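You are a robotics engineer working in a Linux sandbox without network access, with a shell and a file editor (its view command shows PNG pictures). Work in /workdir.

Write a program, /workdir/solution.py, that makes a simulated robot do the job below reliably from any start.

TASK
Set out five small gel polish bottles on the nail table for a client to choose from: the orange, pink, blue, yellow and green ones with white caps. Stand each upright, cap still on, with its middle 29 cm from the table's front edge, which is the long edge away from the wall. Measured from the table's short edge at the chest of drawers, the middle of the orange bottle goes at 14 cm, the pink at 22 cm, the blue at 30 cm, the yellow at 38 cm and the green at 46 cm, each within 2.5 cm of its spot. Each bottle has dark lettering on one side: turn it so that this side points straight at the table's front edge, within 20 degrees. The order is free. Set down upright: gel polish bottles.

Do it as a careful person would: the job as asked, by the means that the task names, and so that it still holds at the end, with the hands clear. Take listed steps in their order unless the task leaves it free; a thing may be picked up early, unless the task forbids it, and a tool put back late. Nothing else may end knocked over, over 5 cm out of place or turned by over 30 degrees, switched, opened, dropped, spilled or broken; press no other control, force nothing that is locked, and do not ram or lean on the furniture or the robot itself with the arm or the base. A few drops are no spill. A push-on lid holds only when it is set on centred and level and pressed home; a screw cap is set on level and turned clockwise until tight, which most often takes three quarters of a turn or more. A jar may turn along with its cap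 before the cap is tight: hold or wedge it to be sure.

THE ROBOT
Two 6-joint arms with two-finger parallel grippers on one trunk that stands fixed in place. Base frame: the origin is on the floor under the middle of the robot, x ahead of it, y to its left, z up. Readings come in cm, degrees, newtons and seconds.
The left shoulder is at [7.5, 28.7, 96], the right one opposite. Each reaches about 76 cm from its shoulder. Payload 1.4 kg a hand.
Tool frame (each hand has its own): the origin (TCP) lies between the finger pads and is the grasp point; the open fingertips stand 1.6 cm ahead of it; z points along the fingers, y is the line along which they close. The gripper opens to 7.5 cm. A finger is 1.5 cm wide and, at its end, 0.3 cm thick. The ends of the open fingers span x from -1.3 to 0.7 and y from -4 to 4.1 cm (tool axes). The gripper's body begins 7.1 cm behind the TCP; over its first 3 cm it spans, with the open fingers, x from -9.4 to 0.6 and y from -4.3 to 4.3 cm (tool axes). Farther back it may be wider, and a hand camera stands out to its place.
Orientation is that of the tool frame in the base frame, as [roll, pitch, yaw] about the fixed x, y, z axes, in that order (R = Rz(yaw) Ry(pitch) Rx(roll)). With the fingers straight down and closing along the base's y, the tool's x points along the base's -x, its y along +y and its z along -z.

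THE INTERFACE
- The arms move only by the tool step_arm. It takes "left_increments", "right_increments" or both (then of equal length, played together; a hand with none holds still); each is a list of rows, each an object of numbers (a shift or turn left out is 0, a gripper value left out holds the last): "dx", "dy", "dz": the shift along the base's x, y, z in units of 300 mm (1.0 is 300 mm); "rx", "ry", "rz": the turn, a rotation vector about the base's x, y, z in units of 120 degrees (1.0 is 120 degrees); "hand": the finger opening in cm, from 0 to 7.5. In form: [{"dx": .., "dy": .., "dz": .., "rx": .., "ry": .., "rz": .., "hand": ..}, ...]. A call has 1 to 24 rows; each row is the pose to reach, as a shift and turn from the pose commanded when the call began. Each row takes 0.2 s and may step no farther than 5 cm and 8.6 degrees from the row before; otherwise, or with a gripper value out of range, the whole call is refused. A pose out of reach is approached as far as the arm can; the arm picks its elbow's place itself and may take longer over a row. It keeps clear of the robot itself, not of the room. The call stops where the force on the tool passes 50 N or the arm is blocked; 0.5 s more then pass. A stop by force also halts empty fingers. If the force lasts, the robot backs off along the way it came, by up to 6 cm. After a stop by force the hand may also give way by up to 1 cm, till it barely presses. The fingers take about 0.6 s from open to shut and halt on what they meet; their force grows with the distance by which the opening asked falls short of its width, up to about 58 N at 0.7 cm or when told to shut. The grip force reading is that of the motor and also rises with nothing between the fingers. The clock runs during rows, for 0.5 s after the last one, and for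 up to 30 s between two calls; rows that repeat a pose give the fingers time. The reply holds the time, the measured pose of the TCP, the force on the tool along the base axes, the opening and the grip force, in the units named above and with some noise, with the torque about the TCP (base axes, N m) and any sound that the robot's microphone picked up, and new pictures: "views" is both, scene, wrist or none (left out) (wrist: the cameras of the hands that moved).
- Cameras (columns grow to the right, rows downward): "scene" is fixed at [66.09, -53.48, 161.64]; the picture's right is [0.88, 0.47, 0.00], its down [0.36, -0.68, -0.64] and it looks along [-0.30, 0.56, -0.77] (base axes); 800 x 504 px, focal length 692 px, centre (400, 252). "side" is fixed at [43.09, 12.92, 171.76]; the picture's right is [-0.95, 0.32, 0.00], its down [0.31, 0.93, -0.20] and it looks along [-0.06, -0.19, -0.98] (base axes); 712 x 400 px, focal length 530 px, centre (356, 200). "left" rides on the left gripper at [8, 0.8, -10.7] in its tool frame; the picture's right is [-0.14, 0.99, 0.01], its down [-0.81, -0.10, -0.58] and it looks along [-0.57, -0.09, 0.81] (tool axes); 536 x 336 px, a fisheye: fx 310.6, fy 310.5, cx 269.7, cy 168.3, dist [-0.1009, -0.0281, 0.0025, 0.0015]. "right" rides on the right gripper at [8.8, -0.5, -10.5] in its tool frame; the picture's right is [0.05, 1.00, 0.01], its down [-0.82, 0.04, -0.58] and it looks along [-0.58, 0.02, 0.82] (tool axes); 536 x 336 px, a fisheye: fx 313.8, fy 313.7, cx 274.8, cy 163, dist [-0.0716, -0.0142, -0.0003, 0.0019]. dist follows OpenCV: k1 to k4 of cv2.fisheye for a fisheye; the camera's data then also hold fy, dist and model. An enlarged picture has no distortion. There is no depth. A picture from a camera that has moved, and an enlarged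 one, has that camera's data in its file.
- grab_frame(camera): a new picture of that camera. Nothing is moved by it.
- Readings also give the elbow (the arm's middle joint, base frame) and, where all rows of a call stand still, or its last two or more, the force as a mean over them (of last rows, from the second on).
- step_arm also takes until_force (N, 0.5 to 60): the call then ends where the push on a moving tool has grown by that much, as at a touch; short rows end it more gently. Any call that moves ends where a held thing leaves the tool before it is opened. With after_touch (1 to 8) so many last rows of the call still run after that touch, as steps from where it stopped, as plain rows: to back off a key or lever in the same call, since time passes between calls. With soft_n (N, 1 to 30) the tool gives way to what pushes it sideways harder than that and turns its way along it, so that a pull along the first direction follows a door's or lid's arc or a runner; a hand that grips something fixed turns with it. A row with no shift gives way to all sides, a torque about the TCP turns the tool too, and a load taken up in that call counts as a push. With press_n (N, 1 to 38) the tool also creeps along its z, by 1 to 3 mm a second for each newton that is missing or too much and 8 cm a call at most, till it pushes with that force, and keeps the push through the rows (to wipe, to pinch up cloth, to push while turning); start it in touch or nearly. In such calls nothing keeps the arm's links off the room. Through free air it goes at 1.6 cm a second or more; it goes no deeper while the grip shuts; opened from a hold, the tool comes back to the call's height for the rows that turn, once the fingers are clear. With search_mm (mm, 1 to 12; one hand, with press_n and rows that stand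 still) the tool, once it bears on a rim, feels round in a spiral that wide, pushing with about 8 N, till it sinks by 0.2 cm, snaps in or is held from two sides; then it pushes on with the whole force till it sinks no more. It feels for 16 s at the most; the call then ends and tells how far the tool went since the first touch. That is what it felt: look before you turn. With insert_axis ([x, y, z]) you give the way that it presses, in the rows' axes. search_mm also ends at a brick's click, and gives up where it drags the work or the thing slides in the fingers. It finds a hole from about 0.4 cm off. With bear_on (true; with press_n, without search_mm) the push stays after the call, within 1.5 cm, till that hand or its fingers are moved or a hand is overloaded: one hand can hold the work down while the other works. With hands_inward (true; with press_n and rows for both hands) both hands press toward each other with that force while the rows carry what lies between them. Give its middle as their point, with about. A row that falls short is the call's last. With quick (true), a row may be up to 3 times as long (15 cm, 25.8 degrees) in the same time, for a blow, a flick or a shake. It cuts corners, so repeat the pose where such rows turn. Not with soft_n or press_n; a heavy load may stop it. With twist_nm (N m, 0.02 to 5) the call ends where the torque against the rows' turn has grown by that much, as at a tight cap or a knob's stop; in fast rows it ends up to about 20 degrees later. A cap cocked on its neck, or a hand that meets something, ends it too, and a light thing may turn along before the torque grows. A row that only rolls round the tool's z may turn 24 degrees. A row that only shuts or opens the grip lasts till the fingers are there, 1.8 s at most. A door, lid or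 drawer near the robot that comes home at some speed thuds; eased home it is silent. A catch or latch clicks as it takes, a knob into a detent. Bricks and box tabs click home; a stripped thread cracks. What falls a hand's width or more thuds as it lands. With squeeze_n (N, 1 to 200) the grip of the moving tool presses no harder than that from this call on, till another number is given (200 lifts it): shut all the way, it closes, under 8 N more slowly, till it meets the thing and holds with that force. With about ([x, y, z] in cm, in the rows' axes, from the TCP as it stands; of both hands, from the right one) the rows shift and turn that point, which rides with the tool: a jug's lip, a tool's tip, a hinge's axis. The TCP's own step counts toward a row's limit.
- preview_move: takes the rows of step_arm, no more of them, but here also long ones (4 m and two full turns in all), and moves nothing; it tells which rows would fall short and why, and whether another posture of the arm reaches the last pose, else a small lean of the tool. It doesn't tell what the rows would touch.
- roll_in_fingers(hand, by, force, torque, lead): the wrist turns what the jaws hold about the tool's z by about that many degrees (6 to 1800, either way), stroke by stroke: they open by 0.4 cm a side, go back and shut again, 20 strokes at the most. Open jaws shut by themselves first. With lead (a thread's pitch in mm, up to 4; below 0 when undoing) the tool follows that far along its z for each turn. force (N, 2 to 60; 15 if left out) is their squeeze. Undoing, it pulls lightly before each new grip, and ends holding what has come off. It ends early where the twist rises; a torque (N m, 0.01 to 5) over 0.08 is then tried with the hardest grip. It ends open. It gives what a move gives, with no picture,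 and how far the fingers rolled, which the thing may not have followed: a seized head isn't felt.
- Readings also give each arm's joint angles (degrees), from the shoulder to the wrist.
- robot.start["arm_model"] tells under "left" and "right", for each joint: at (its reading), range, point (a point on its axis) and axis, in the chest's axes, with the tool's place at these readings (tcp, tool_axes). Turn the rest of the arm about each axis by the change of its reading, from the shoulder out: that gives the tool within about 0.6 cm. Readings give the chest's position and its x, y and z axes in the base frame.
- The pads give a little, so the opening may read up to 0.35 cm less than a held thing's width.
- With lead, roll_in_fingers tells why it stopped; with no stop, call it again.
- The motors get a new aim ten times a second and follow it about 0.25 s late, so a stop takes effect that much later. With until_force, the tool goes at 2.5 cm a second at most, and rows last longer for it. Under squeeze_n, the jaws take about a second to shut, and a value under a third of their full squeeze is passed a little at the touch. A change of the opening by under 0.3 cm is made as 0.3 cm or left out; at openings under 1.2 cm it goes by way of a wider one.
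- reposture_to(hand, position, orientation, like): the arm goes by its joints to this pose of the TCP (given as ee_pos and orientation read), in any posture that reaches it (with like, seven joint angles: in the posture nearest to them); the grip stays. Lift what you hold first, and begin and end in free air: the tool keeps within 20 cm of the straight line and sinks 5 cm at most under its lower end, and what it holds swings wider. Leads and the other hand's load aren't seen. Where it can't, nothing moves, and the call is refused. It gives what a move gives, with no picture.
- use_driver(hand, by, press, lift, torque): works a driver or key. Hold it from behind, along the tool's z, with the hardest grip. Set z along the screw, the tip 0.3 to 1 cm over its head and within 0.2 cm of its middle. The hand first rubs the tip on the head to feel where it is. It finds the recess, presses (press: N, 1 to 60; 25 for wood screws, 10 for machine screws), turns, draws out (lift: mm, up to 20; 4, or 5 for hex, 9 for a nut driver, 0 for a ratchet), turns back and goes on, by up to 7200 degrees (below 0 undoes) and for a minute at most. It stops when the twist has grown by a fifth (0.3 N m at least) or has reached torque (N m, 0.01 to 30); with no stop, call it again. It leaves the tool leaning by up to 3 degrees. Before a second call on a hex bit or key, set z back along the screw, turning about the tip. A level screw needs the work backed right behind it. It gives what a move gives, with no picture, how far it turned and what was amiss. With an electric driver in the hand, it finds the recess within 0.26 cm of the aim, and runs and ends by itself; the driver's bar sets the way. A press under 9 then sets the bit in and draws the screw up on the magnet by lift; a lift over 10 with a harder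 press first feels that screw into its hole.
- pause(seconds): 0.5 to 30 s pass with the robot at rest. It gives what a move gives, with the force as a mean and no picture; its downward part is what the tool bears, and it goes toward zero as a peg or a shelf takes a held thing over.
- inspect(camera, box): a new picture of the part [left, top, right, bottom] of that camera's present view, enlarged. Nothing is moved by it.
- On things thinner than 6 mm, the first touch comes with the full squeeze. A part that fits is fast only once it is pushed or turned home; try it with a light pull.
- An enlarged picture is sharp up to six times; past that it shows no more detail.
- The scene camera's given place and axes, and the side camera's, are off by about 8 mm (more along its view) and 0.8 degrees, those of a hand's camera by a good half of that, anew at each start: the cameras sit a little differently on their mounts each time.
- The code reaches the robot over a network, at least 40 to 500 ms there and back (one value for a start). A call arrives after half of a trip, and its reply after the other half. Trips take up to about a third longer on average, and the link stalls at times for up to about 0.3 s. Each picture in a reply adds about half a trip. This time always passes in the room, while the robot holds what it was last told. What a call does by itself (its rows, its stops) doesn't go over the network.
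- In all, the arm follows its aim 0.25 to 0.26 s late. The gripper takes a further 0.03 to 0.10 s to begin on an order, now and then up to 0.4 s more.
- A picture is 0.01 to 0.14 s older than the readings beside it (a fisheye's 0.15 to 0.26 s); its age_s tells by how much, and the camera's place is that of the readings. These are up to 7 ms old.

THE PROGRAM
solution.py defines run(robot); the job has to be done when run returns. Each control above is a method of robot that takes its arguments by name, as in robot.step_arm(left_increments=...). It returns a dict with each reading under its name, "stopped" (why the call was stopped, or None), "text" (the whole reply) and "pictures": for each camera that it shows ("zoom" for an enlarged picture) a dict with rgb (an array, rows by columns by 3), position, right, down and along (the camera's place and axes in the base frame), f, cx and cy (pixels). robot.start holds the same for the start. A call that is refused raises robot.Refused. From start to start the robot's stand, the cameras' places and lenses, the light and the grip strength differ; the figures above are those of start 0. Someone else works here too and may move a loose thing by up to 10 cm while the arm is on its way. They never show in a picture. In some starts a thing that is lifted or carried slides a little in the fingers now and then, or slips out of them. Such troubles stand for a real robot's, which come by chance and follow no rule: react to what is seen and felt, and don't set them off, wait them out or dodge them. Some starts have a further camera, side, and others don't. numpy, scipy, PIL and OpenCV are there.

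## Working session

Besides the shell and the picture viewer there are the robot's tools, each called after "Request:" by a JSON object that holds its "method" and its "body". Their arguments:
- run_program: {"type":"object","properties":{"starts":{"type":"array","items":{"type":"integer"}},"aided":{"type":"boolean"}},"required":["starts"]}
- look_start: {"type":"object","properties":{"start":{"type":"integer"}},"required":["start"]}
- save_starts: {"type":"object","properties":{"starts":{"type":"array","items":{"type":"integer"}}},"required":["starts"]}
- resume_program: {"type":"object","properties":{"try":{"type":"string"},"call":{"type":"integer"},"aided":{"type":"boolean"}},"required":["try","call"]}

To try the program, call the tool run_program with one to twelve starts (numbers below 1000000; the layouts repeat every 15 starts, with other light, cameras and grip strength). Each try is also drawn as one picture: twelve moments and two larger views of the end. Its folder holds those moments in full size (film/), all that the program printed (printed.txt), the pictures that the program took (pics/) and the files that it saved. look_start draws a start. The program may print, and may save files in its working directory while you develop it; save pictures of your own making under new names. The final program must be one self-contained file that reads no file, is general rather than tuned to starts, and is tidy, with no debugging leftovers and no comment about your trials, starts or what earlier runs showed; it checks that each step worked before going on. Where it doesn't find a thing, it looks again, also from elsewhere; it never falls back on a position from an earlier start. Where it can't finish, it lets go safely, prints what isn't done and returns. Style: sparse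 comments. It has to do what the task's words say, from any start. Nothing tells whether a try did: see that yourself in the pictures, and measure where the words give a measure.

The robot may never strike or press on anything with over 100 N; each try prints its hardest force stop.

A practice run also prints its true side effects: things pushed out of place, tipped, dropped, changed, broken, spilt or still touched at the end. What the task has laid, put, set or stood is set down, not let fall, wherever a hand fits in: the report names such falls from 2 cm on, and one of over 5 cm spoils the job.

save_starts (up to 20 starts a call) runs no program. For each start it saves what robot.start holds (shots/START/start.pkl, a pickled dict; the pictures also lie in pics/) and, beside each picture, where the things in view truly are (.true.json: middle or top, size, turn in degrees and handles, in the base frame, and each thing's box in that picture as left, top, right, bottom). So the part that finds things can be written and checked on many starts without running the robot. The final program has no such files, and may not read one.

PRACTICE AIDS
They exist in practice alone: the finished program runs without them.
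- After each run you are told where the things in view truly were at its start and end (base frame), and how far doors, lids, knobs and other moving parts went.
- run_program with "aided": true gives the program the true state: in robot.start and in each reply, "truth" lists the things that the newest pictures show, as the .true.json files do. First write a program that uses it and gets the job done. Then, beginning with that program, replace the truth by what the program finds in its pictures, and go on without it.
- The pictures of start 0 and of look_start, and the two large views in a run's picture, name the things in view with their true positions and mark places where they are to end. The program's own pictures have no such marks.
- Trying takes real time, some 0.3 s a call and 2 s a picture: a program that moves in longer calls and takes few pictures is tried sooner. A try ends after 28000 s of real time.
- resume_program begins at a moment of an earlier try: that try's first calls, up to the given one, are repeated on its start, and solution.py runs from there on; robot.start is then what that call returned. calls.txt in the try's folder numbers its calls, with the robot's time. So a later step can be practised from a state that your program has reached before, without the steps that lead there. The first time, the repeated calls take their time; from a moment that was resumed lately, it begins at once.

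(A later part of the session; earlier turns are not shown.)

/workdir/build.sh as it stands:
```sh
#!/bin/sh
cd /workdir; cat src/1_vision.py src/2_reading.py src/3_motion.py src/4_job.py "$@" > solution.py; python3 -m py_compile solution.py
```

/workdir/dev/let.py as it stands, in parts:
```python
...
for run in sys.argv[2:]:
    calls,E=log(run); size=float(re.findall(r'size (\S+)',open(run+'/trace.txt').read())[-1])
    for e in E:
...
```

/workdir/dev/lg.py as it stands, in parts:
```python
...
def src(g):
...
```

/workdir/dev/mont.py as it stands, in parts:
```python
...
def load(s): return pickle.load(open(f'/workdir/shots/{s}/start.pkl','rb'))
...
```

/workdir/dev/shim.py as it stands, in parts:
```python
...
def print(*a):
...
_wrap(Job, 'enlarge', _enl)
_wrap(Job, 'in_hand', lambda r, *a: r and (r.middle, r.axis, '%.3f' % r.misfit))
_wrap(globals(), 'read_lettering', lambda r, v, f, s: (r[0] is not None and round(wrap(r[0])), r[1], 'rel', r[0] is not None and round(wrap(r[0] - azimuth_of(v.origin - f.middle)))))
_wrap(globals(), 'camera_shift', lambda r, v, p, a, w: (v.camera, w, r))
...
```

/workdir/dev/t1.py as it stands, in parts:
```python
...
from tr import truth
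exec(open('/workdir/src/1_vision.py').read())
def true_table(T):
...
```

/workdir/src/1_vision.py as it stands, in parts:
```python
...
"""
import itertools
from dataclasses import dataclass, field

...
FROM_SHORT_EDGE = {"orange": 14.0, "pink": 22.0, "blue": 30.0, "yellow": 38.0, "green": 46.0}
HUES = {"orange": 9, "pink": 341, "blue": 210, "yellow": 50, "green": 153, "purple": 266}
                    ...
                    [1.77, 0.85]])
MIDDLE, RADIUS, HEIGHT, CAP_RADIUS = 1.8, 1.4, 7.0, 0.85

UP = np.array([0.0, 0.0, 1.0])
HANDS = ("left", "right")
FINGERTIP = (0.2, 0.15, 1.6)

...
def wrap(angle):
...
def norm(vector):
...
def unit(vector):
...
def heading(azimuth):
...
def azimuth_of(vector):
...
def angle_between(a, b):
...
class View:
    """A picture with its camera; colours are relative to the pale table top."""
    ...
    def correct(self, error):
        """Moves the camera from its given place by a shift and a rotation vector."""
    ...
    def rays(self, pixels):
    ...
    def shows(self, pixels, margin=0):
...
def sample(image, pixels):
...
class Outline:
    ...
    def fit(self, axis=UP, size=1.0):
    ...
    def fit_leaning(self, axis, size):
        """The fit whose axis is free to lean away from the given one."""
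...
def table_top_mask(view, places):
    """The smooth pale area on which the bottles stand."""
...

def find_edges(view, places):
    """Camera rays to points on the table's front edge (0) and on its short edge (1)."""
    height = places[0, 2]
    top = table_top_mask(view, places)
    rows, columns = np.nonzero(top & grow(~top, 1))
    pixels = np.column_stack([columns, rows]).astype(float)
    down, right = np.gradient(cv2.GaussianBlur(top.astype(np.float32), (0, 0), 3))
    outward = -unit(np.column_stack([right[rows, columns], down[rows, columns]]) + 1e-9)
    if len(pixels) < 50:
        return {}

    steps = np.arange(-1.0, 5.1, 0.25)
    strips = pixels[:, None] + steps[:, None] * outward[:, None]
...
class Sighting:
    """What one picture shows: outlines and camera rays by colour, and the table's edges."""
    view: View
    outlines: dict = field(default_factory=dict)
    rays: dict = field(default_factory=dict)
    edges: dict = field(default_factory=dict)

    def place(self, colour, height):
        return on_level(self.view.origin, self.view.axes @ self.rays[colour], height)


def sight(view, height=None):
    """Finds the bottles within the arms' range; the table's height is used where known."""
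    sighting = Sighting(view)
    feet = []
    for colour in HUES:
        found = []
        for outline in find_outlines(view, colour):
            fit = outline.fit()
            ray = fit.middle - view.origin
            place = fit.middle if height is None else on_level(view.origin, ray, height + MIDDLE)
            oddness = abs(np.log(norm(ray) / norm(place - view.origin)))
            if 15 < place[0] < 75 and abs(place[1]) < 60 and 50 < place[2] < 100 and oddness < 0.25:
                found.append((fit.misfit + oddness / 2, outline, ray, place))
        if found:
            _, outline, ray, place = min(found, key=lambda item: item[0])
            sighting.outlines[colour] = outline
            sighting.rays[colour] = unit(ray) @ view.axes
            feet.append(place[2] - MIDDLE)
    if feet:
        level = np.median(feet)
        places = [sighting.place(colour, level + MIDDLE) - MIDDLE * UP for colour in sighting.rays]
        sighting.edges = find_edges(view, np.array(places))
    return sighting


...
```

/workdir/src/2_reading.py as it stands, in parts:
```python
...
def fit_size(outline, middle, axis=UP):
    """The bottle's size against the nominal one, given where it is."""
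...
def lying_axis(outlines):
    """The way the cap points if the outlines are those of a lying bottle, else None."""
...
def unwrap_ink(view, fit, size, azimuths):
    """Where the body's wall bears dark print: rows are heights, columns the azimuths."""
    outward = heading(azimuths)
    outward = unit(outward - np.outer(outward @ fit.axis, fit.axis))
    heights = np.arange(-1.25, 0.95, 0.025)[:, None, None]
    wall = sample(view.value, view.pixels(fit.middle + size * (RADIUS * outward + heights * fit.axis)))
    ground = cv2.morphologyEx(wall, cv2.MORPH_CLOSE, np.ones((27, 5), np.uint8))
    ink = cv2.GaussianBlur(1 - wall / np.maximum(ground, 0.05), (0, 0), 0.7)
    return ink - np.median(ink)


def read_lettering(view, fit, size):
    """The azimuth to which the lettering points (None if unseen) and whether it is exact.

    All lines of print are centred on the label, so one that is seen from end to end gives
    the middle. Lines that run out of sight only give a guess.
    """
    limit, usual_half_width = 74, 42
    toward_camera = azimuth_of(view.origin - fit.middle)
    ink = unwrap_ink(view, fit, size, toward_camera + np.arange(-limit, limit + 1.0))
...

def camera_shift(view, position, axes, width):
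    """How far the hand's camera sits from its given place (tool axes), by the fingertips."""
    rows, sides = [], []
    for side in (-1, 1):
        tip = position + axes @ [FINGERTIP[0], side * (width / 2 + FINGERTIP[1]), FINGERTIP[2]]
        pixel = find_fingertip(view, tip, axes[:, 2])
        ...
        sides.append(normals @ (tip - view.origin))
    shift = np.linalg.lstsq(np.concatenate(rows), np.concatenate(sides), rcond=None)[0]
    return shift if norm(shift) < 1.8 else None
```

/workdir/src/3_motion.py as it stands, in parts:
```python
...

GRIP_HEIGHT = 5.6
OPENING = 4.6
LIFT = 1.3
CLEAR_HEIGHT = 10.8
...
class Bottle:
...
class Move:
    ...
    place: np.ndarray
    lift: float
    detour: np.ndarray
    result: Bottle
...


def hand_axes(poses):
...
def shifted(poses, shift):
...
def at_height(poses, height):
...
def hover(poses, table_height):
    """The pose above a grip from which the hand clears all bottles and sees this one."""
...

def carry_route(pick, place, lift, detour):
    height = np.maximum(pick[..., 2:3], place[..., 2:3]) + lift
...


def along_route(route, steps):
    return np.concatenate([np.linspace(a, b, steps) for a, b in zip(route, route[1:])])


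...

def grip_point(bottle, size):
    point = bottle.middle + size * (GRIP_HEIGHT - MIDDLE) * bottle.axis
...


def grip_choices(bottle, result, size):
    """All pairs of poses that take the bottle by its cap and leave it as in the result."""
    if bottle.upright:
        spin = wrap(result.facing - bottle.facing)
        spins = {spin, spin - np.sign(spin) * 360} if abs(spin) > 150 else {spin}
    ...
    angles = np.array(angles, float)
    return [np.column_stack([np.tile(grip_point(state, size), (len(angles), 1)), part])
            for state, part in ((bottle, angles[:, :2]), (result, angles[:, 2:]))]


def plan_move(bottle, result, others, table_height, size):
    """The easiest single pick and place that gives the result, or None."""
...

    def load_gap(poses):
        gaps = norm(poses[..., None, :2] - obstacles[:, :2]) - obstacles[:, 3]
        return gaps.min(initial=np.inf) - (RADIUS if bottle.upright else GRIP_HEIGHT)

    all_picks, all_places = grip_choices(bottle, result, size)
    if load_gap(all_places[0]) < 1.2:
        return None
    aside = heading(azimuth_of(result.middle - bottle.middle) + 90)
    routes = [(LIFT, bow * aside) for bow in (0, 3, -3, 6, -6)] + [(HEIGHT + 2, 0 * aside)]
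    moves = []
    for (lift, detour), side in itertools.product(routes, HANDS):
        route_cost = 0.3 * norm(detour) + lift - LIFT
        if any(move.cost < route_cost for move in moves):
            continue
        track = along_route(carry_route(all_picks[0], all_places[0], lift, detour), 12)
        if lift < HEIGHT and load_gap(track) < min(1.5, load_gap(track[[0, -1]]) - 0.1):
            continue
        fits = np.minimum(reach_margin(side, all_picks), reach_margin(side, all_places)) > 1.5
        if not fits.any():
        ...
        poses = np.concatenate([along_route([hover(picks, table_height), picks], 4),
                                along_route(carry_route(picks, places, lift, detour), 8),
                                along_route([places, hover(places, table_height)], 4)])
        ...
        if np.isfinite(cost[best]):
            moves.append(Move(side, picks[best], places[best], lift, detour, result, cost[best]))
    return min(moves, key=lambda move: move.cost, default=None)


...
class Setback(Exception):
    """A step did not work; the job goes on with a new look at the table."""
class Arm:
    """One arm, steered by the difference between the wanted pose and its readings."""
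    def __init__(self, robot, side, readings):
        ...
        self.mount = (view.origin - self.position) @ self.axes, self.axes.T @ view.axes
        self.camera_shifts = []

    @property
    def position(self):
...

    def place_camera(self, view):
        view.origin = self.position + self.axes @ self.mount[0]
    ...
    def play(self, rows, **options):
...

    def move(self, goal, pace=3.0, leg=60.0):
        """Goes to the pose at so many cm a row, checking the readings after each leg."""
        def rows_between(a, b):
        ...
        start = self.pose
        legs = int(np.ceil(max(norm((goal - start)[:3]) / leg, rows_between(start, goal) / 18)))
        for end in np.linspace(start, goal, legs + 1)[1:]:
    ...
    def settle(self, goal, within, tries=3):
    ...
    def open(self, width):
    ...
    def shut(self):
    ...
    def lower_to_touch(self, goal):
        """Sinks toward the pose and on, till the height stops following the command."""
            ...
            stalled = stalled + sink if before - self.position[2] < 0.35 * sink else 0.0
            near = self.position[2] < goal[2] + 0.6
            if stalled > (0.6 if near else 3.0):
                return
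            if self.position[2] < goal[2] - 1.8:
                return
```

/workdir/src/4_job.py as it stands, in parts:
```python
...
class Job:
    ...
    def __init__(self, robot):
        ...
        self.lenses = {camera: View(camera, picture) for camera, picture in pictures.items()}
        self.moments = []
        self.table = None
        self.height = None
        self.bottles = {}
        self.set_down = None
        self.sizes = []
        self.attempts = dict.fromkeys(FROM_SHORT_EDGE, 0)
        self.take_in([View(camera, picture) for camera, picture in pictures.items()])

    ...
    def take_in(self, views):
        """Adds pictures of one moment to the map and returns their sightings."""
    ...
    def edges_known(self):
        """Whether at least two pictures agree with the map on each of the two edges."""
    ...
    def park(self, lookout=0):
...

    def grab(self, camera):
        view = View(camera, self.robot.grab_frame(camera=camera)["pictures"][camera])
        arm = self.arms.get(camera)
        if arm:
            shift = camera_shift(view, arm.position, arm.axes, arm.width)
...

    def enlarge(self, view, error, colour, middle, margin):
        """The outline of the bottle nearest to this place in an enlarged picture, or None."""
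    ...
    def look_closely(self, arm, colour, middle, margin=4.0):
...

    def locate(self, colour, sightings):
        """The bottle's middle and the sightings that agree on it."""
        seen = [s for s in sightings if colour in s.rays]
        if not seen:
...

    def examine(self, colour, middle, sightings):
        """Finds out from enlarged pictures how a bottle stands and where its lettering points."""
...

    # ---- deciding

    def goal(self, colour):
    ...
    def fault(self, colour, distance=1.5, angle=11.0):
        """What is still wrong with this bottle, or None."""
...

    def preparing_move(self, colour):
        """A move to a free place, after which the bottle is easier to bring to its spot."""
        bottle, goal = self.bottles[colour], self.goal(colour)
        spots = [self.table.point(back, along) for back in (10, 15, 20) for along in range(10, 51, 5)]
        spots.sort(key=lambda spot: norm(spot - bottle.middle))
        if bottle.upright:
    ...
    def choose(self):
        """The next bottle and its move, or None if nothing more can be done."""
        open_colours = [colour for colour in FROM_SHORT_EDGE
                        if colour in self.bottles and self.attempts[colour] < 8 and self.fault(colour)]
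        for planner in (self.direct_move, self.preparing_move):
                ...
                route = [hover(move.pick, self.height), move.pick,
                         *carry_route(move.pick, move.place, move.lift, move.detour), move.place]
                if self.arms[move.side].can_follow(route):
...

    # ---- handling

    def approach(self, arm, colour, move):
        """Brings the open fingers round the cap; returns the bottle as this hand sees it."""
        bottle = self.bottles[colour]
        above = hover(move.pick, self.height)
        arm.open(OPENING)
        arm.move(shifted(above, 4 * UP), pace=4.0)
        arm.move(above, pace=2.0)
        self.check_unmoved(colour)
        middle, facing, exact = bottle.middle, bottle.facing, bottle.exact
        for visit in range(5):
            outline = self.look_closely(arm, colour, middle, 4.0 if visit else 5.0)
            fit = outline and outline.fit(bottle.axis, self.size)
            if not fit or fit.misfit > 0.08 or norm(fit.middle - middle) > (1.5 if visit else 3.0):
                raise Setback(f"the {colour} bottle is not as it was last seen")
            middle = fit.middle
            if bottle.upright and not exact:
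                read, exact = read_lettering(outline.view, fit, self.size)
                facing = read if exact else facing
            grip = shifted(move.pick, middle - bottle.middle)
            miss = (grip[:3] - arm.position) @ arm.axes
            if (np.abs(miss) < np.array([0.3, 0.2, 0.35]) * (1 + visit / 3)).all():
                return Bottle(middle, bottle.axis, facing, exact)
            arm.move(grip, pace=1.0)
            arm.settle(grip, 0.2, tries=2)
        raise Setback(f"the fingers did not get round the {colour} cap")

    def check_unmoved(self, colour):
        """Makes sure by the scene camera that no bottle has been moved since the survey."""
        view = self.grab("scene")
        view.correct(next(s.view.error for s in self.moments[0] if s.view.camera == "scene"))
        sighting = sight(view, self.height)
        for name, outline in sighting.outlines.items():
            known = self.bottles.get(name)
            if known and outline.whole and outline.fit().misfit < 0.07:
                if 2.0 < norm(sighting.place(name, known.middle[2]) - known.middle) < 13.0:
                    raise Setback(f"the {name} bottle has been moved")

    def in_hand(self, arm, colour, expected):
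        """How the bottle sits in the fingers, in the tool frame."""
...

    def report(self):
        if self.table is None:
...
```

View /workdir/dev/v.png

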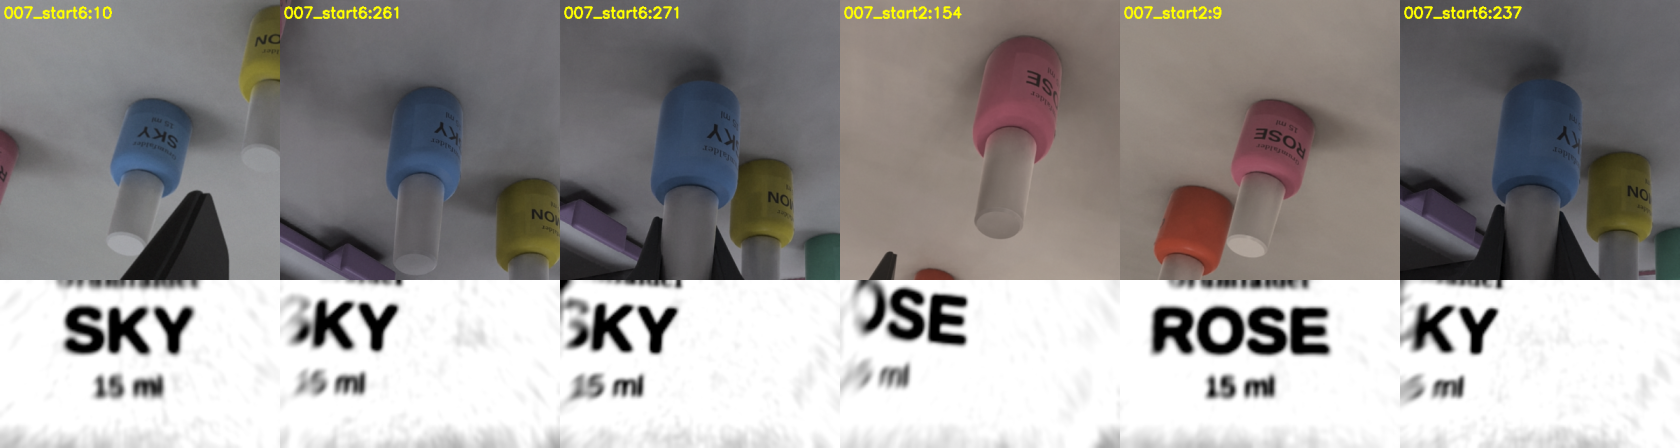

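```bash
cd /workdir && cat > dev/tips.py <<'E'
import sys; sys.path.insert(0,'/workdir/dev')
from lg import *; src(globals())
np.set_printoptions(precision=2,suppress=True,linewidth=200)
A=[];miss=0
for s in range(60):
    st=pickle.load(open(f'shots/{s}/start.pkl','rb'))
    for side in HANDS:
        a=Arm(None,side,st); r=camera_shift(View(side,st['pictures'][side]),a.position,a.axes,a.width)
        if r is None: miss+=1
        else: A.append(r)
        if s in (1,2,4,5,6,7): print(s,side,r)
A=np.array(A); print(miss,len(A),'median',np.median(A,0),'mean',A.mean(0),'sd',A.std(0))
E
python3 dev/tips.py
```

```text
1 left [-0.88 -0.12 -0.5 ]
1 right None
2 left [-0.9   0.2   0.39]
2 right [-0.51 -0.19  0.02]
4 left [ 0.23  0.28 -0.23]
4 right [-0.15  0.31 -0.12]
5 left [-0.33 -0.18  0.93]
5 right None
6 left [-1.06  0.72  0.46]
6 right [-0.53 -0.2   0.35]
7 left [-0.68  0.02  0.12]
7 right None
40 80 median [-0.4   0.08  0.1 ] mean [-0.37  0.12  0.09] sd [0.44 0.27 0.5 ]
```

```bash
cd /workdir && cp -r src dev/src_v1 && python3 - <<'E'
import re
def sub(f,a,b):
    s=open(f).read(); assert s.count(a)==1,(f,a,s.count(a)); open(f,'w').write(s.replace(a,b))
def between(f,a,b,new):
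    s=open(f).read(); i=s.index(a); j=s.index(b,i) if b else len(s); open(f,'w').write(s[:i]+new+s[j:])
f='src/1_vision.py'
sub(f,"MIDDLE, RADIUS, HEIGHT, CAP_RADIUS = 1.8, 1.4, 7.0, 0.85","MIDDLE, RADIUS = 1.8, 1.4")
sub(f,"FINGERTIP = (0.2, 0.15, 1.6)","FINGERTIP = (0.6, 0.15, 1.6)")
sub(f,'''def find_edges(view, places):''','''def find_edges(view, top, places):''')
sub(f,'''    top = table_top_mask(view, places)
    rows''','''    rows''')
sub(f,'''    """What one picture shows: outlines and camera rays by colour, and the table's edges."""''','''    """What one picture shows: outlines and camera rays by colour, the bare top and its edges."""''')
sub(f,'''    edges: dict = field(default_factory=dict)
''','''    edges: dict = field(default_factory=dict)
    top: np.ndarray = None
''')
sub(f,'''self.rays[colour], height)

''','''self.rays[colour], height)

    def shows_bare(self, points):
        if self.top is None:
            return np.zeros(len(points), bool)
        pixels = self.view.pixels(points)
        return self.view.shows(pixels) & (sample(self.top.view(np.uint8), pixels[None])[0] > 0)

''')
sub(f,'''        sighting.edges = find_edges(view, np.array(places))''','''        sighting.top = table_top_mask(view, places)
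        sighting.edges = find_edges(view, sighting.top, np.array(places))''')

f='src/2_reading.py'
sub(f,"np.arange(-1.25, 0.95, 0.025)","np.arange(-1.25, 1.25, 0.025)")
between(f,"def read_lettering","def camera_shift",'''def print_lines(view, fit, size, azimuths):
    """The first and last column of each line of print on this part of the body's wall."""
    ink = unwrap_ink(view, fit, size, azimuths)
    spaced = np.pad(ink > 0.09, ((0, 0), (20, 20))).astype(np.uint8)
    joined = cv2.morphologyEx(spaced, cv2.MORPH_CLOSE, np.ones((1, 15), np.uint8))[:, 20:-20]
    labels, _ = ndimage.label(joined, np.ones((3, 3)))
    return [(columns.start, columns.stop - 1)
            for label, (rows, columns) in enumerate(ndimage.find_objects(labels), 1)
            if 0 < rows.start < min(rows.stop - 4, 0.75 * len(ink)) and ink[labels == label].sum() > 6]


def read_lettering(view, fit, size, half_width=None):
    """The azimuth to which the lettering points and its half width, each None if not seen.

    All lines of print are centred on the label, so one that is seen from end to end gives
    the middle. Where all run out of sight, the middle is a guess unless the width is known.
    """
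    limit, usual_half_width = 74, 42
    if angle_between(view.origin - fit.middle, fit.axis) < 22:
        return None, None
    toward_camera = azimuth_of(view.origin - fit.middle)
    lines = print_lines(view, fit, size, toward_camera + np.arange(-limit, limit + 1.0))
    if not lines:
        return None, None
    first, last = np.array(lines).T - limit
    entire = (first > 10 - limit) & (last < limit - 10) & (last - first > 22)
    if entire.any():
        middle = np.average((first + last)[entire] / 2, weights=(last - first)[entire])
        half = max(middle - first.min(), last.max() - middle)
        ends = np.clip([middle - half, middle + half], -limit, limit)
        if np.abs(ends - [first.min(), last.max()]).max() < 16:
            return toward_camera + middle, half
    side = 1 if first.min() + last.max() > 0 else -1
    near_end = first.min() if side > 0 else last.max()
    middle = near_end + side * (half_width or usual_half_width)
    sure = abs(middle) < 80 and max(-first.min(), last.max()) > limit - 16
    return toward_camera + middle, half_width if sure else None


def find_fingertip(view, tip, along):
    """The pixel of the dark finger's end, which is expected near the given place."""
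    expected, behind = view.pixels(np.array([tip, tip - 2 * along]))
    forward = unit(expected - behind)
    ahead, aside = np.mgrid[-55:45:0.25, -40:40:0.25]
    grid = expected + ahead[..., None] * forward + aside[..., None] * forward[::-1] * [1, -1]
    value = sample(view.value, grid)
    dark = value < np.mean([np.percentile(value[0], 5), np.percentile(value, 60)])
    labels, count = ndimage.label(dark)
    rooted = np.bincount(labels[0], minlength=count + 1)[1:]
    if not rooted.any():
        return None
    finger = labels == 1 + rooted.argmax()
    end = ahead[finger].max()
    widths = np.array([np.ptp(aside[finger & (ahead > end - back)]) for back in (8, 20)])
    if end > 43 or (widths > [16, 24]).any():
        return None
    return grid[finger & (ahead > end - 1.5)].mean(0)


''')
sub(f,'''    shift = np.linalg.lstsq(np.concatenate(rows), np.concatenate(sides), rcond=None)[0]
    return shift if norm(shift) < 1.8 else None''','''    rows, sides = np.concatenate(rows), np.concatenate(sides)
    shift = np.linalg.lstsq(rows, sides, rcond=None)[0]
    return shift if norm(shift) < 1.8 and norm(rows @ shift - sides) < 0.08 else None''')

f='src/3_motion.py'
sub(f,"GRIP_HEIGHT = 5.6\n","PAD_MIDDLE = np.array([-0.55, 0.0, 0.0])\nGRIP_HEIGHT = 5.7\n")
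sub(f,"    lift: float\n","")
between(f,"def carry_route","def along_route",'''def carry_route(pick, place, detour):
    """A low route, so that a bottle that slips has no way to fall."""
    height = np.maximum(pick[..., 2:3], place[..., 2:3]) + LIFT
    start, end = at_height(pick, height), at_height(place, height)
    return [start, shifted((start + end) / 2, detour), end]


def allow_for_slide(pose, before, now):
    """The pose that puts a bottle that has moved in the fingers where this pose would have."""
    pivot = wrap(azimuth_of(now.axis[[2, 0]]) - azimuth_of(before.axis[[2, 0]]))
    tilted = pose + [0, 0, 0, 0, pivot if abs(pivot) > 8 else 0]
    return shifted(tilted, hand_axes(pose) @ before.middle - hand_axes(tilted) @ now.middle)


''')
between(f,"def grip_point","def grip_choices",'''def grip_poses(bottle, angles, size):
    point = bottle.middle + size * (GRIP_HEIGHT - MIDDLE) * bottle.axis
    poses = np.column_stack([np.tile(point, (len(angles), 1)), angles])
    return shifted(poses, (0 if bottle.upright else 0.8) * UP - hand_axes(poses) @ PAD_MIDDLE)


''')
between(f,"    return [np.column_stack([np.tile(grip_point","def plan_move",'''    return grip_poses(bottle, angles[:, :2], size), grip_poses(result, angles[:, 2:], size)


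''')
between(f,"    all_picks, all_places = grip_choices","        fits = np.minimum",'''    all_picks, all_places = grip_choices(bottle, result, size)
    if load_gap(result.middle) < 1.2:
        return None
    aside = heading(azimuth_of(result.middle - bottle.middle) + 90)
    moves = []
    for bow, side in itertools.product((0, 2, -2, 4, -4, 6, -6, 9, -9), HANDS):
        detour = bow * aside
        halfway = (bottle.middle + result.middle) / 2 + detour
        track = along_route([bottle.middle, halfway, result.middle], 12)
        squeeze = max(min(2.0, load_gap(track[[0, -1]])) - load_gap(track), 0)
        route_cost = 0.3 * abs(bow) + 4 * squeeze
        if (squeeze > 0.1 and load_gap(track) < 0.9) or any(move.cost < route_cost for move in moves):
            continue
''')
sub(f,"carry_route(picks, places, lift, detour)","carry_route(picks, places, detour)")
sub(f,"places[best], lift, detour, result","places[best], detour, result")
sub(f,'''    def load_gap(poses):
        gaps = norm(poses[..., None, :2] - obstacles[:, :2]) - obstacles[:, 3]
        return gaps.min(initial=np.inf) - (RADIUS if bottle.upright else GRIP_HEIGHT)''','''    def load_gap(middles):
        gaps = norm(middles[..., None, :2] - obstacles[:, :2]) - obstacles[:, 3]
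        return gaps.min(initial=np.inf) - RADIUS * (1 if bottle.upright else 2)''')
sub(f,'''    def move(self, goal, pace=3.0, leg=60.0):''','''    def move(self, goal, pace=3.0):''')
sub(f,'''        legs = int(np.ceil(max(norm((goal - start)[:3]) / leg, rows_between(start, goal) / 18)))''','''        legs = int(np.ceil(rows_between(start, goal) / 18))''')
between(f,"            near = self.position[2]",None,'''            near = self.position[2] < goal[2] + 0.6
            if stalled > (0.6 if near else 3.0) or self.position[2] < goal[2] - 1.8:
                break
        if stalled > 1.0:
            self.play(self.rows([[0, 0, stalled - 0.7, 0, 0, 0]] * 2))
''')
E
python3 dev/tips.py
sed -i 's/rows.append((e\[.camera.\] if/hw=HW.get(e["colour"]); r=read_lettering(v,o.fit_leaning(UP,size) if norm(v.origin-f.middle)<25 else f,size,hw); r[1] and HW.setdefault(e["colour"],r[1]); r=(r[0],r[1] is not None); rows.append((e["camera"] if/; s/    calls,E=log(run);/    HW={}; calls,E=log(run);/' dev/let.py; python3 dev/let.py v runs/006_start0 runs/007_*
```

```text
1 left None
1 right None
2 left [-0.49  0.2   0.38]
2 right [-0.11 -0.2   0.02]
4 left [ 0.63  0.28 -0.23]
4 right [ 0.23  0.3  -0.12]
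5 left [ 0.08 -0.18  0.91]
5 right None
6 left [ 0.2   0.58 -0.29]
6 right [-0.13 -0.21  0.34]
7 left None
7 right None
58 62 median [-0.03  0.09  0.1 ] mean [-0.02  0.14  0.14] sd [0.43 0.28 0.44]
hand 0-30 none 0 | True: n183 -8..5 sd 1.6
hand 30-45 none 0 | True: n32 -3..2 sd 1.4
hand 45-60 none 0 | True: n30 -4..1 sd 1.5
hand 60-75 none 0 | False: n1 1..1 sd 0.0 | True: n5 -3..0 sd 1.1
hand 75-90 none 0 | False: n6 0..1 sd 0.5
hand 90-110 none 1 | False: n3 -7..6 sd 5.9
hand 110-181 none 4
scene 60-75 none 0 | False: n2 -5..2 sd 3.5
scene 75-90 none 0 | False: n1 8..8 sd 0.0
scene 90-110 none 0 | False: n2 0..2 sd 1.0
scene 110-181 none 3
side 0-30 none 2 | True: n1 1..1 sd 0.0
side 30-45 none 1
side 60-75 none 1
side 75-90 none 2
side 110-181 none 1
('scene', 'blue', 89, 8, False, 85, np.float64(0.028), np.True_, '007_start1', 12)
('hand', 'green', -21, -8, True, 65, np.float64(0.133), np.True_, '007_start6', 13)
```

```bash
cd /workdir && python3 - <<'E'
def sub(f,a,b):
    s=open(f).read(); assert s.count(a)==1,(f,a,s.count(a)); open(f,'w').write(s.replace(a,b))
def between(f,a,b,new):
    s=open(f).read(); i=s.index(a); j=s.index(b,i) if b else len(s); open(f,'w').write(s[:i]+new+s[j:])
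sub('src/1_vision.py',"import itertools\n","import contextlib\nimport itertools\n")
f='src/3_motion.py'
sub(f,'''        self.camera_shifts = []
''','''        self.camera_shifts = []
        self.calibrate(view)
''')
sub(f,'''    def place_camera(self, view):''','''    def calibrate(self, view):
        shift = camera_shift(view, self.position, self.axes, self.width)
        if shift is not None:
            self.camera_shifts.append(shift)

    def place_camera(self, view):''')
f='src/4_job.py'
sub(f,'''        self.moments = []
''','''        self.moments = []
        self.sightings = []
''')
sub(f,'''        self.sizes = []
''','''        self.sizes = []
        self.label_widths = {}
''')
between(f,"    def grab(self, camera):","    def enlarge",'''    def grab(self, camera):
        return View(camera, self.robot.grab_frame(camera=camera)["pictures"][camera])

''')
between(f,"    def examine(","    # ---- deciding",'''    def read(self, outline, fit):
        """Where the lettering points (None if unseen) and whether that is more than a guess."""
        facing, half_width = read_lettering(outline.view, fit, self.size,
                                            self.label_widths.get(outline.colour))
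        exact = half_width is not None and outline.whole and fit.misfit < 0.04
        if exact:
            self.label_widths.setdefault(outline.colour, half_width)
        return facing, exact

    def examine(self, colour, middle, sightings):
        """Finds out from enlarged pictures how a bottle stands and where its lettering points."""
        bottle = Bottle(middle, UP)
        outlines = {s.view.camera: s.outlines[colour] for s in sightings}
        for s in sorted(sightings, key=lambda s: norm(s.view.origin - middle)):
            outline = self.enlarge(s.view, s.view.error, colour, middle, 4.5)
            if outline is None:
                continue
            outlines[s.view.camera] = outline
            fit = outline.fit(UP, self.size)
            if fit.misfit < 0.06 and lying_axis([outline]) is None:
                facing, exact = self.read(outline, fit)
                if exact:
                    self.sizes.append(fit_size(outline, middle))
                    return Bottle(middle, UP, facing, True)
                if bottle.facing is None:
                    bottle.facing = facing
        axis = lying_axis(list(outlines.values()))
        return bottle if axis is None else Bottle(middle - (MIDDLE - RADIUS) * UP, axis)

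    def survey(self):
        """Brings the map up to date, looking from further places while something is missing."""
        bottles = {}
        for lookout in range(len(self.LOOKOUTS)):
            self.park(lookout)
            self.sightings = self.take_in([self.grab(camera) for camera in self.lenses])
            for colour in HUES:
                middle, seen = self.locate(colour)
                if not seen:
                    continue
                known = bottles.get(colour) or self.bottles.get(colour)
                leeway = 2.0 if colour == self.set_down else 0.8
                if known and known.upright and norm((known.middle - middle)[:2]) < leeway:
                    bottles[colour] = Bottle(middle, UP, known.facing, known.exact)
                elif colour in FROM_SHORT_EDGE:
                    bottles[colour] = self.examine(colour, middle, seen)
                else:
                    bottles[colour] = Bottle(middle, UP)
            if self.edges_known() and all(colour in bottles for colour in FROM_SHORT_EDGE):
                break
        self.bottles, self.set_down = bottles, None

''')
sub(f,'''    def locate(self, colour, sightings):''','''    def locate(self, colour):''')
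sub(f,'''        seen = [s for s in sightings if colour in s.rays]''','''        seen = [s for s in self.sightings if colour in s.rays]''')
sub(f,'''    def preparing_move(self, colour):''','''    def free_spots(self, bottle):
        """Places in front of the row that are seen to be bare, the nearest first."""
        own = np.r_[bottle.middle[:2], self.height]
        patch = np.concatenate([radius * heading(np.arange(0.0, 360.0, 30.0)) for radius in (1.0, 2.2)])

        def bare(spot):
            seen = np.any([s.shows_bare(spot + patch) for s in self.sightings], axis=0)
            return (seen | (norm(spot + patch - own) < 3.5)).all()

        spots = [self.table.point(back, along) for back in (10, 15, 20) for along in range(10, 51, 5)]
        return sorted(filter(bare, [own, *spots]), key=lambda spot: norm(spot - own))

    def preparing_move(self, colour):''')
between(f,"        spots = [self.table.point(back, along) for back in (10, 15, 20) for along in range(10, 51, 5)]\n        spots.sort","        if bottle.upright:\n            if bottle.facing is None","        spots = self.free_spots(bottle)\n")
sub(f,"self.attempts[colour] < 8","self.attempts[colour] < 12")
sub(f,"*carry_route(move.pick, move.place, move.lift, move.detour), move.place]","*carry_route(move.pick, move.place, move.detour), move.place]")
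between(f,"    # ---- handling","    def report",'''    # ---- handling

    def check_unmoved(self, bottles):
        """Makes sure by the scene camera that no bottle has been moved since the survey."""
        view = self.grab("scene")
        view.correct(next(s.view.error for s in self.sightings if s.view.camera == "scene"))
        sighting = sight(view, self.height)
        for colour, outline in sighting.outlines.items():
            known = bottles.get(colour)
            if known and outline.whole and outline.fit().misfit < 0.07:
                if 2.0 < norm(sighting.place(colour, known.middle[2]) - known.middle) < 13.0:
                    raise Setback(f"the {colour} bottle has been moved")

    def find_near(self, arm, colour, bottle, leeway):
        """The outline and middle of a bottle as this hand sees it."""
        outline = self.look_closely(arm, colour, bottle.middle, 3.0 + 0.7 * leeway)
        fit = outline and outline.fit(bottle.axis, self.size)
        if not fit or fit.misfit > 0.09 or norm(fit.middle - bottle.middle) > leeway:
            raise Setback(f"the {colour} bottle is not where it was expected")
        return outline, fit.middle

    def look_from_above(self, arm, colour, bottle, move):
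        """Brings the open hand over the bottle; returns the bottle as this hand sees it."""
        above = hover(move.pick, self.height)
        if abs(arm.width - OPENING) > 0.3:
            arm.open(OPENING)
        arm.move(shifted(above, 4 * UP), pace=4.0)
        arm.move(above, pace=2.0)
        if len(arm.camera_shifts) < 3:
            arm.calibrate(self.grab(arm.side))
        self.check_unmoved({**self.bottles, colour: bottle})
        outline, middle = self.find_near(arm, colour, bottle, 3.0)
        if bottle.upright:
            facing, exact = self.read(outline, outline.fit_leaning(UP, self.size))
            if facing is not None and (exact or not bottle.exact):
                return Bottle(middle, UP, facing, exact)
        return Bottle(middle, bottle.axis, bottle.facing, bottle.exact)

    def grasp(self, arm, colour, bottle, angles):
        """Closes the fingers on the cap; returns how the bottle sits in them."""
        for visit in range(5):
            grip = grip_poses(bottle, [angles], self.size)[0]
            miss = (grip[:3] - arm.position) @ arm.axes
            if (np.abs(miss) < np.array([0.3, 0.2, 0.3]) * (1 + visit / 3)).all():
                arm.shut()
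                middle = (bottle.middle - arm.position) @ arm.axes
                return self.in_hand(arm, colour, Bottle(middle, bottle.axis @ arm.axes))
            arm.move(grip, pace=1.0)
            arm.settle(grip, 0.25, tries=2)
            bottle = Bottle(self.find_near(arm, colour, bottle, 1.5)[1], bottle.axis)
        raise Setback(f"the fingers did not get round the {colour} cap")

    def holds(self, arm):
        return 1.0 < arm.width / self.size < 2.2

    def in_hand(self, arm, colour, expected):
        """How the bottle sits in the fingers, in the tool frame."""
        if not self.holds(arm):
            raise Setback(f"the {colour} bottle is not in the fingers")
        outline = self.look_closely(arm, colour, arm.position + arm.axes @ expected.middle, 4.5)
        fit = outline and outline.fit_leaning(arm.axes @ expected.axis, self.size)
        if not fit or fit.misfit > 0.06:
            return expected
        return Bottle((fit.middle - arm.position) @ arm.axes, fit.axis @ arm.axes)

    def carry(self, arm, colour, held, place, detour):
        """Carries the bottle in short legs and lowers it onto the table; returns where it is.

        The cap tapers, so a slide shows in the opening. A small one is allowed for; after a
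        long one a hanging bottle is set down at once, to be gripped anew.
        """
        route = carry_route(arm.pose, place, detour)
        legs = [route[0], route[0]]
        for a, b in zip(route, route[1:]):
            count = int(max(norm((b - a)[:3]) / 3.5, norm((b - a)[3:]) / 30)) + 1
            legs.extend(np.linspace(a, b, count + 1)[1:])
        now, width = held, arm.width
        for leg, pose in enumerate(legs, 1):
            arm.move(allow_for_slide(pose, held, now), pace=1.0)
            if abs(arm.width - width) > 0.025 or leg == len(legs):
                now, width = self.in_hand(arm, colour, now), arm.width
                if (held.middle - now.middle) @ now.axis > 0.9 and (arm.axes @ now.axis)[2] > 0.95:
                    print(f"The {colour} bottle slid in the fingers and is set down.")
                    place = shifted(pose, -LIFT * UP)
                    break
        arm.lower_to_touch(allow_for_slide(place, held, now))
        return arm.position + arm.axes @ now.middle

    def let_go(self, arm):
        arm.open(OPENING)
        if arm.width < OPENING - 1:
            raise Setback(f"the {arm.side} hand did not open")
        arm.move(shifted(hover(arm.pose, self.height), UP), pace=1.2)

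    def clear_hands(self):
        """Sets down whatever is still held and raises the hands above the bottles."""
        for arm in self.arms.values():
            if self.table is None or arm.position[2] > self.height + CLEAR_HEIGHT + 2:
                continue
            if self.holds(arm):
                arm.lower_to_touch(at_height(arm.pose, self.height + RADIUS + 1))
            if arm.position[2] < self.height + CLEAR_HEIGHT - 1.5 or arm.width < OPENING - 1:
                self.let_go(arm)
            arm.move(shifted(hover(arm.pose, self.height), 4 * UP))

    def carry_out(self, colour, move):
        arm = self.arms[move.side]
        planned = self.bottles.pop(colour)
        seen = self.look_from_above(arm, colour, planned, move)
        place = move.place.copy()
        if seen.facing is not None:
            surprise = 180 if planned.facing is None else wrap(planned.facing - seen.facing)
            self.bottles[colour] = Bottle(planned.middle, UP, seen.facing, seen.exact)
            if abs(surprise) > 15 or not (planned.exact or self.fault(colour)):
                return
            del self.bottles[colour]
            place[3] += surprise * (0.5 if planned.exact else 1.0)

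        held = self.grasp(arm, colour, seen, move.pick[3:])
        place[:3] += arm.position - move.pick[:3]
        middle = self.carry(arm, colour, held, place, move.detour)
        self.let_go(arm)

        if move.result.upright:
            outline, _ = self.find_near(arm, colour, Bottle(middle, UP), 2.0)
            facing, exact = self.read(outline, outline.fit_leaning(UP, self.size))
            if exact:
                self.bottles[colour], self.set_down = Bottle(move.result.middle, UP, facing, True), colour

    def work(self):
        setbacks = 0
        while setbacks < 6:
            try:
                self.clear_hands()
                self.survey()
                choice = self.table and self.choose()
                if choice is None:
                    return
                self.attempts[choice[0]] += 1
                self.carry_out(*choice)
                setbacks = 0
            except (Setback, self.robot.Refused) as setback:
                print(f"Looking again: {setback}.")
                setbacks += 1
        with contextlib.suppress(Setback, self.robot.Refused):
            self.clear_hands()
            self.survey()

''')
sub('dev/shim.py',"(r.middle, r.axis, '%.3f' % r.misfit)","(r.middle, r.axis)")
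sub('dev/shim.py',"lambda r, v, f, s: (r[0]","lambda r, v, f, s, h: (r[0]")
E
./build.sh dev/shim.py
```

```text
(no output)
```

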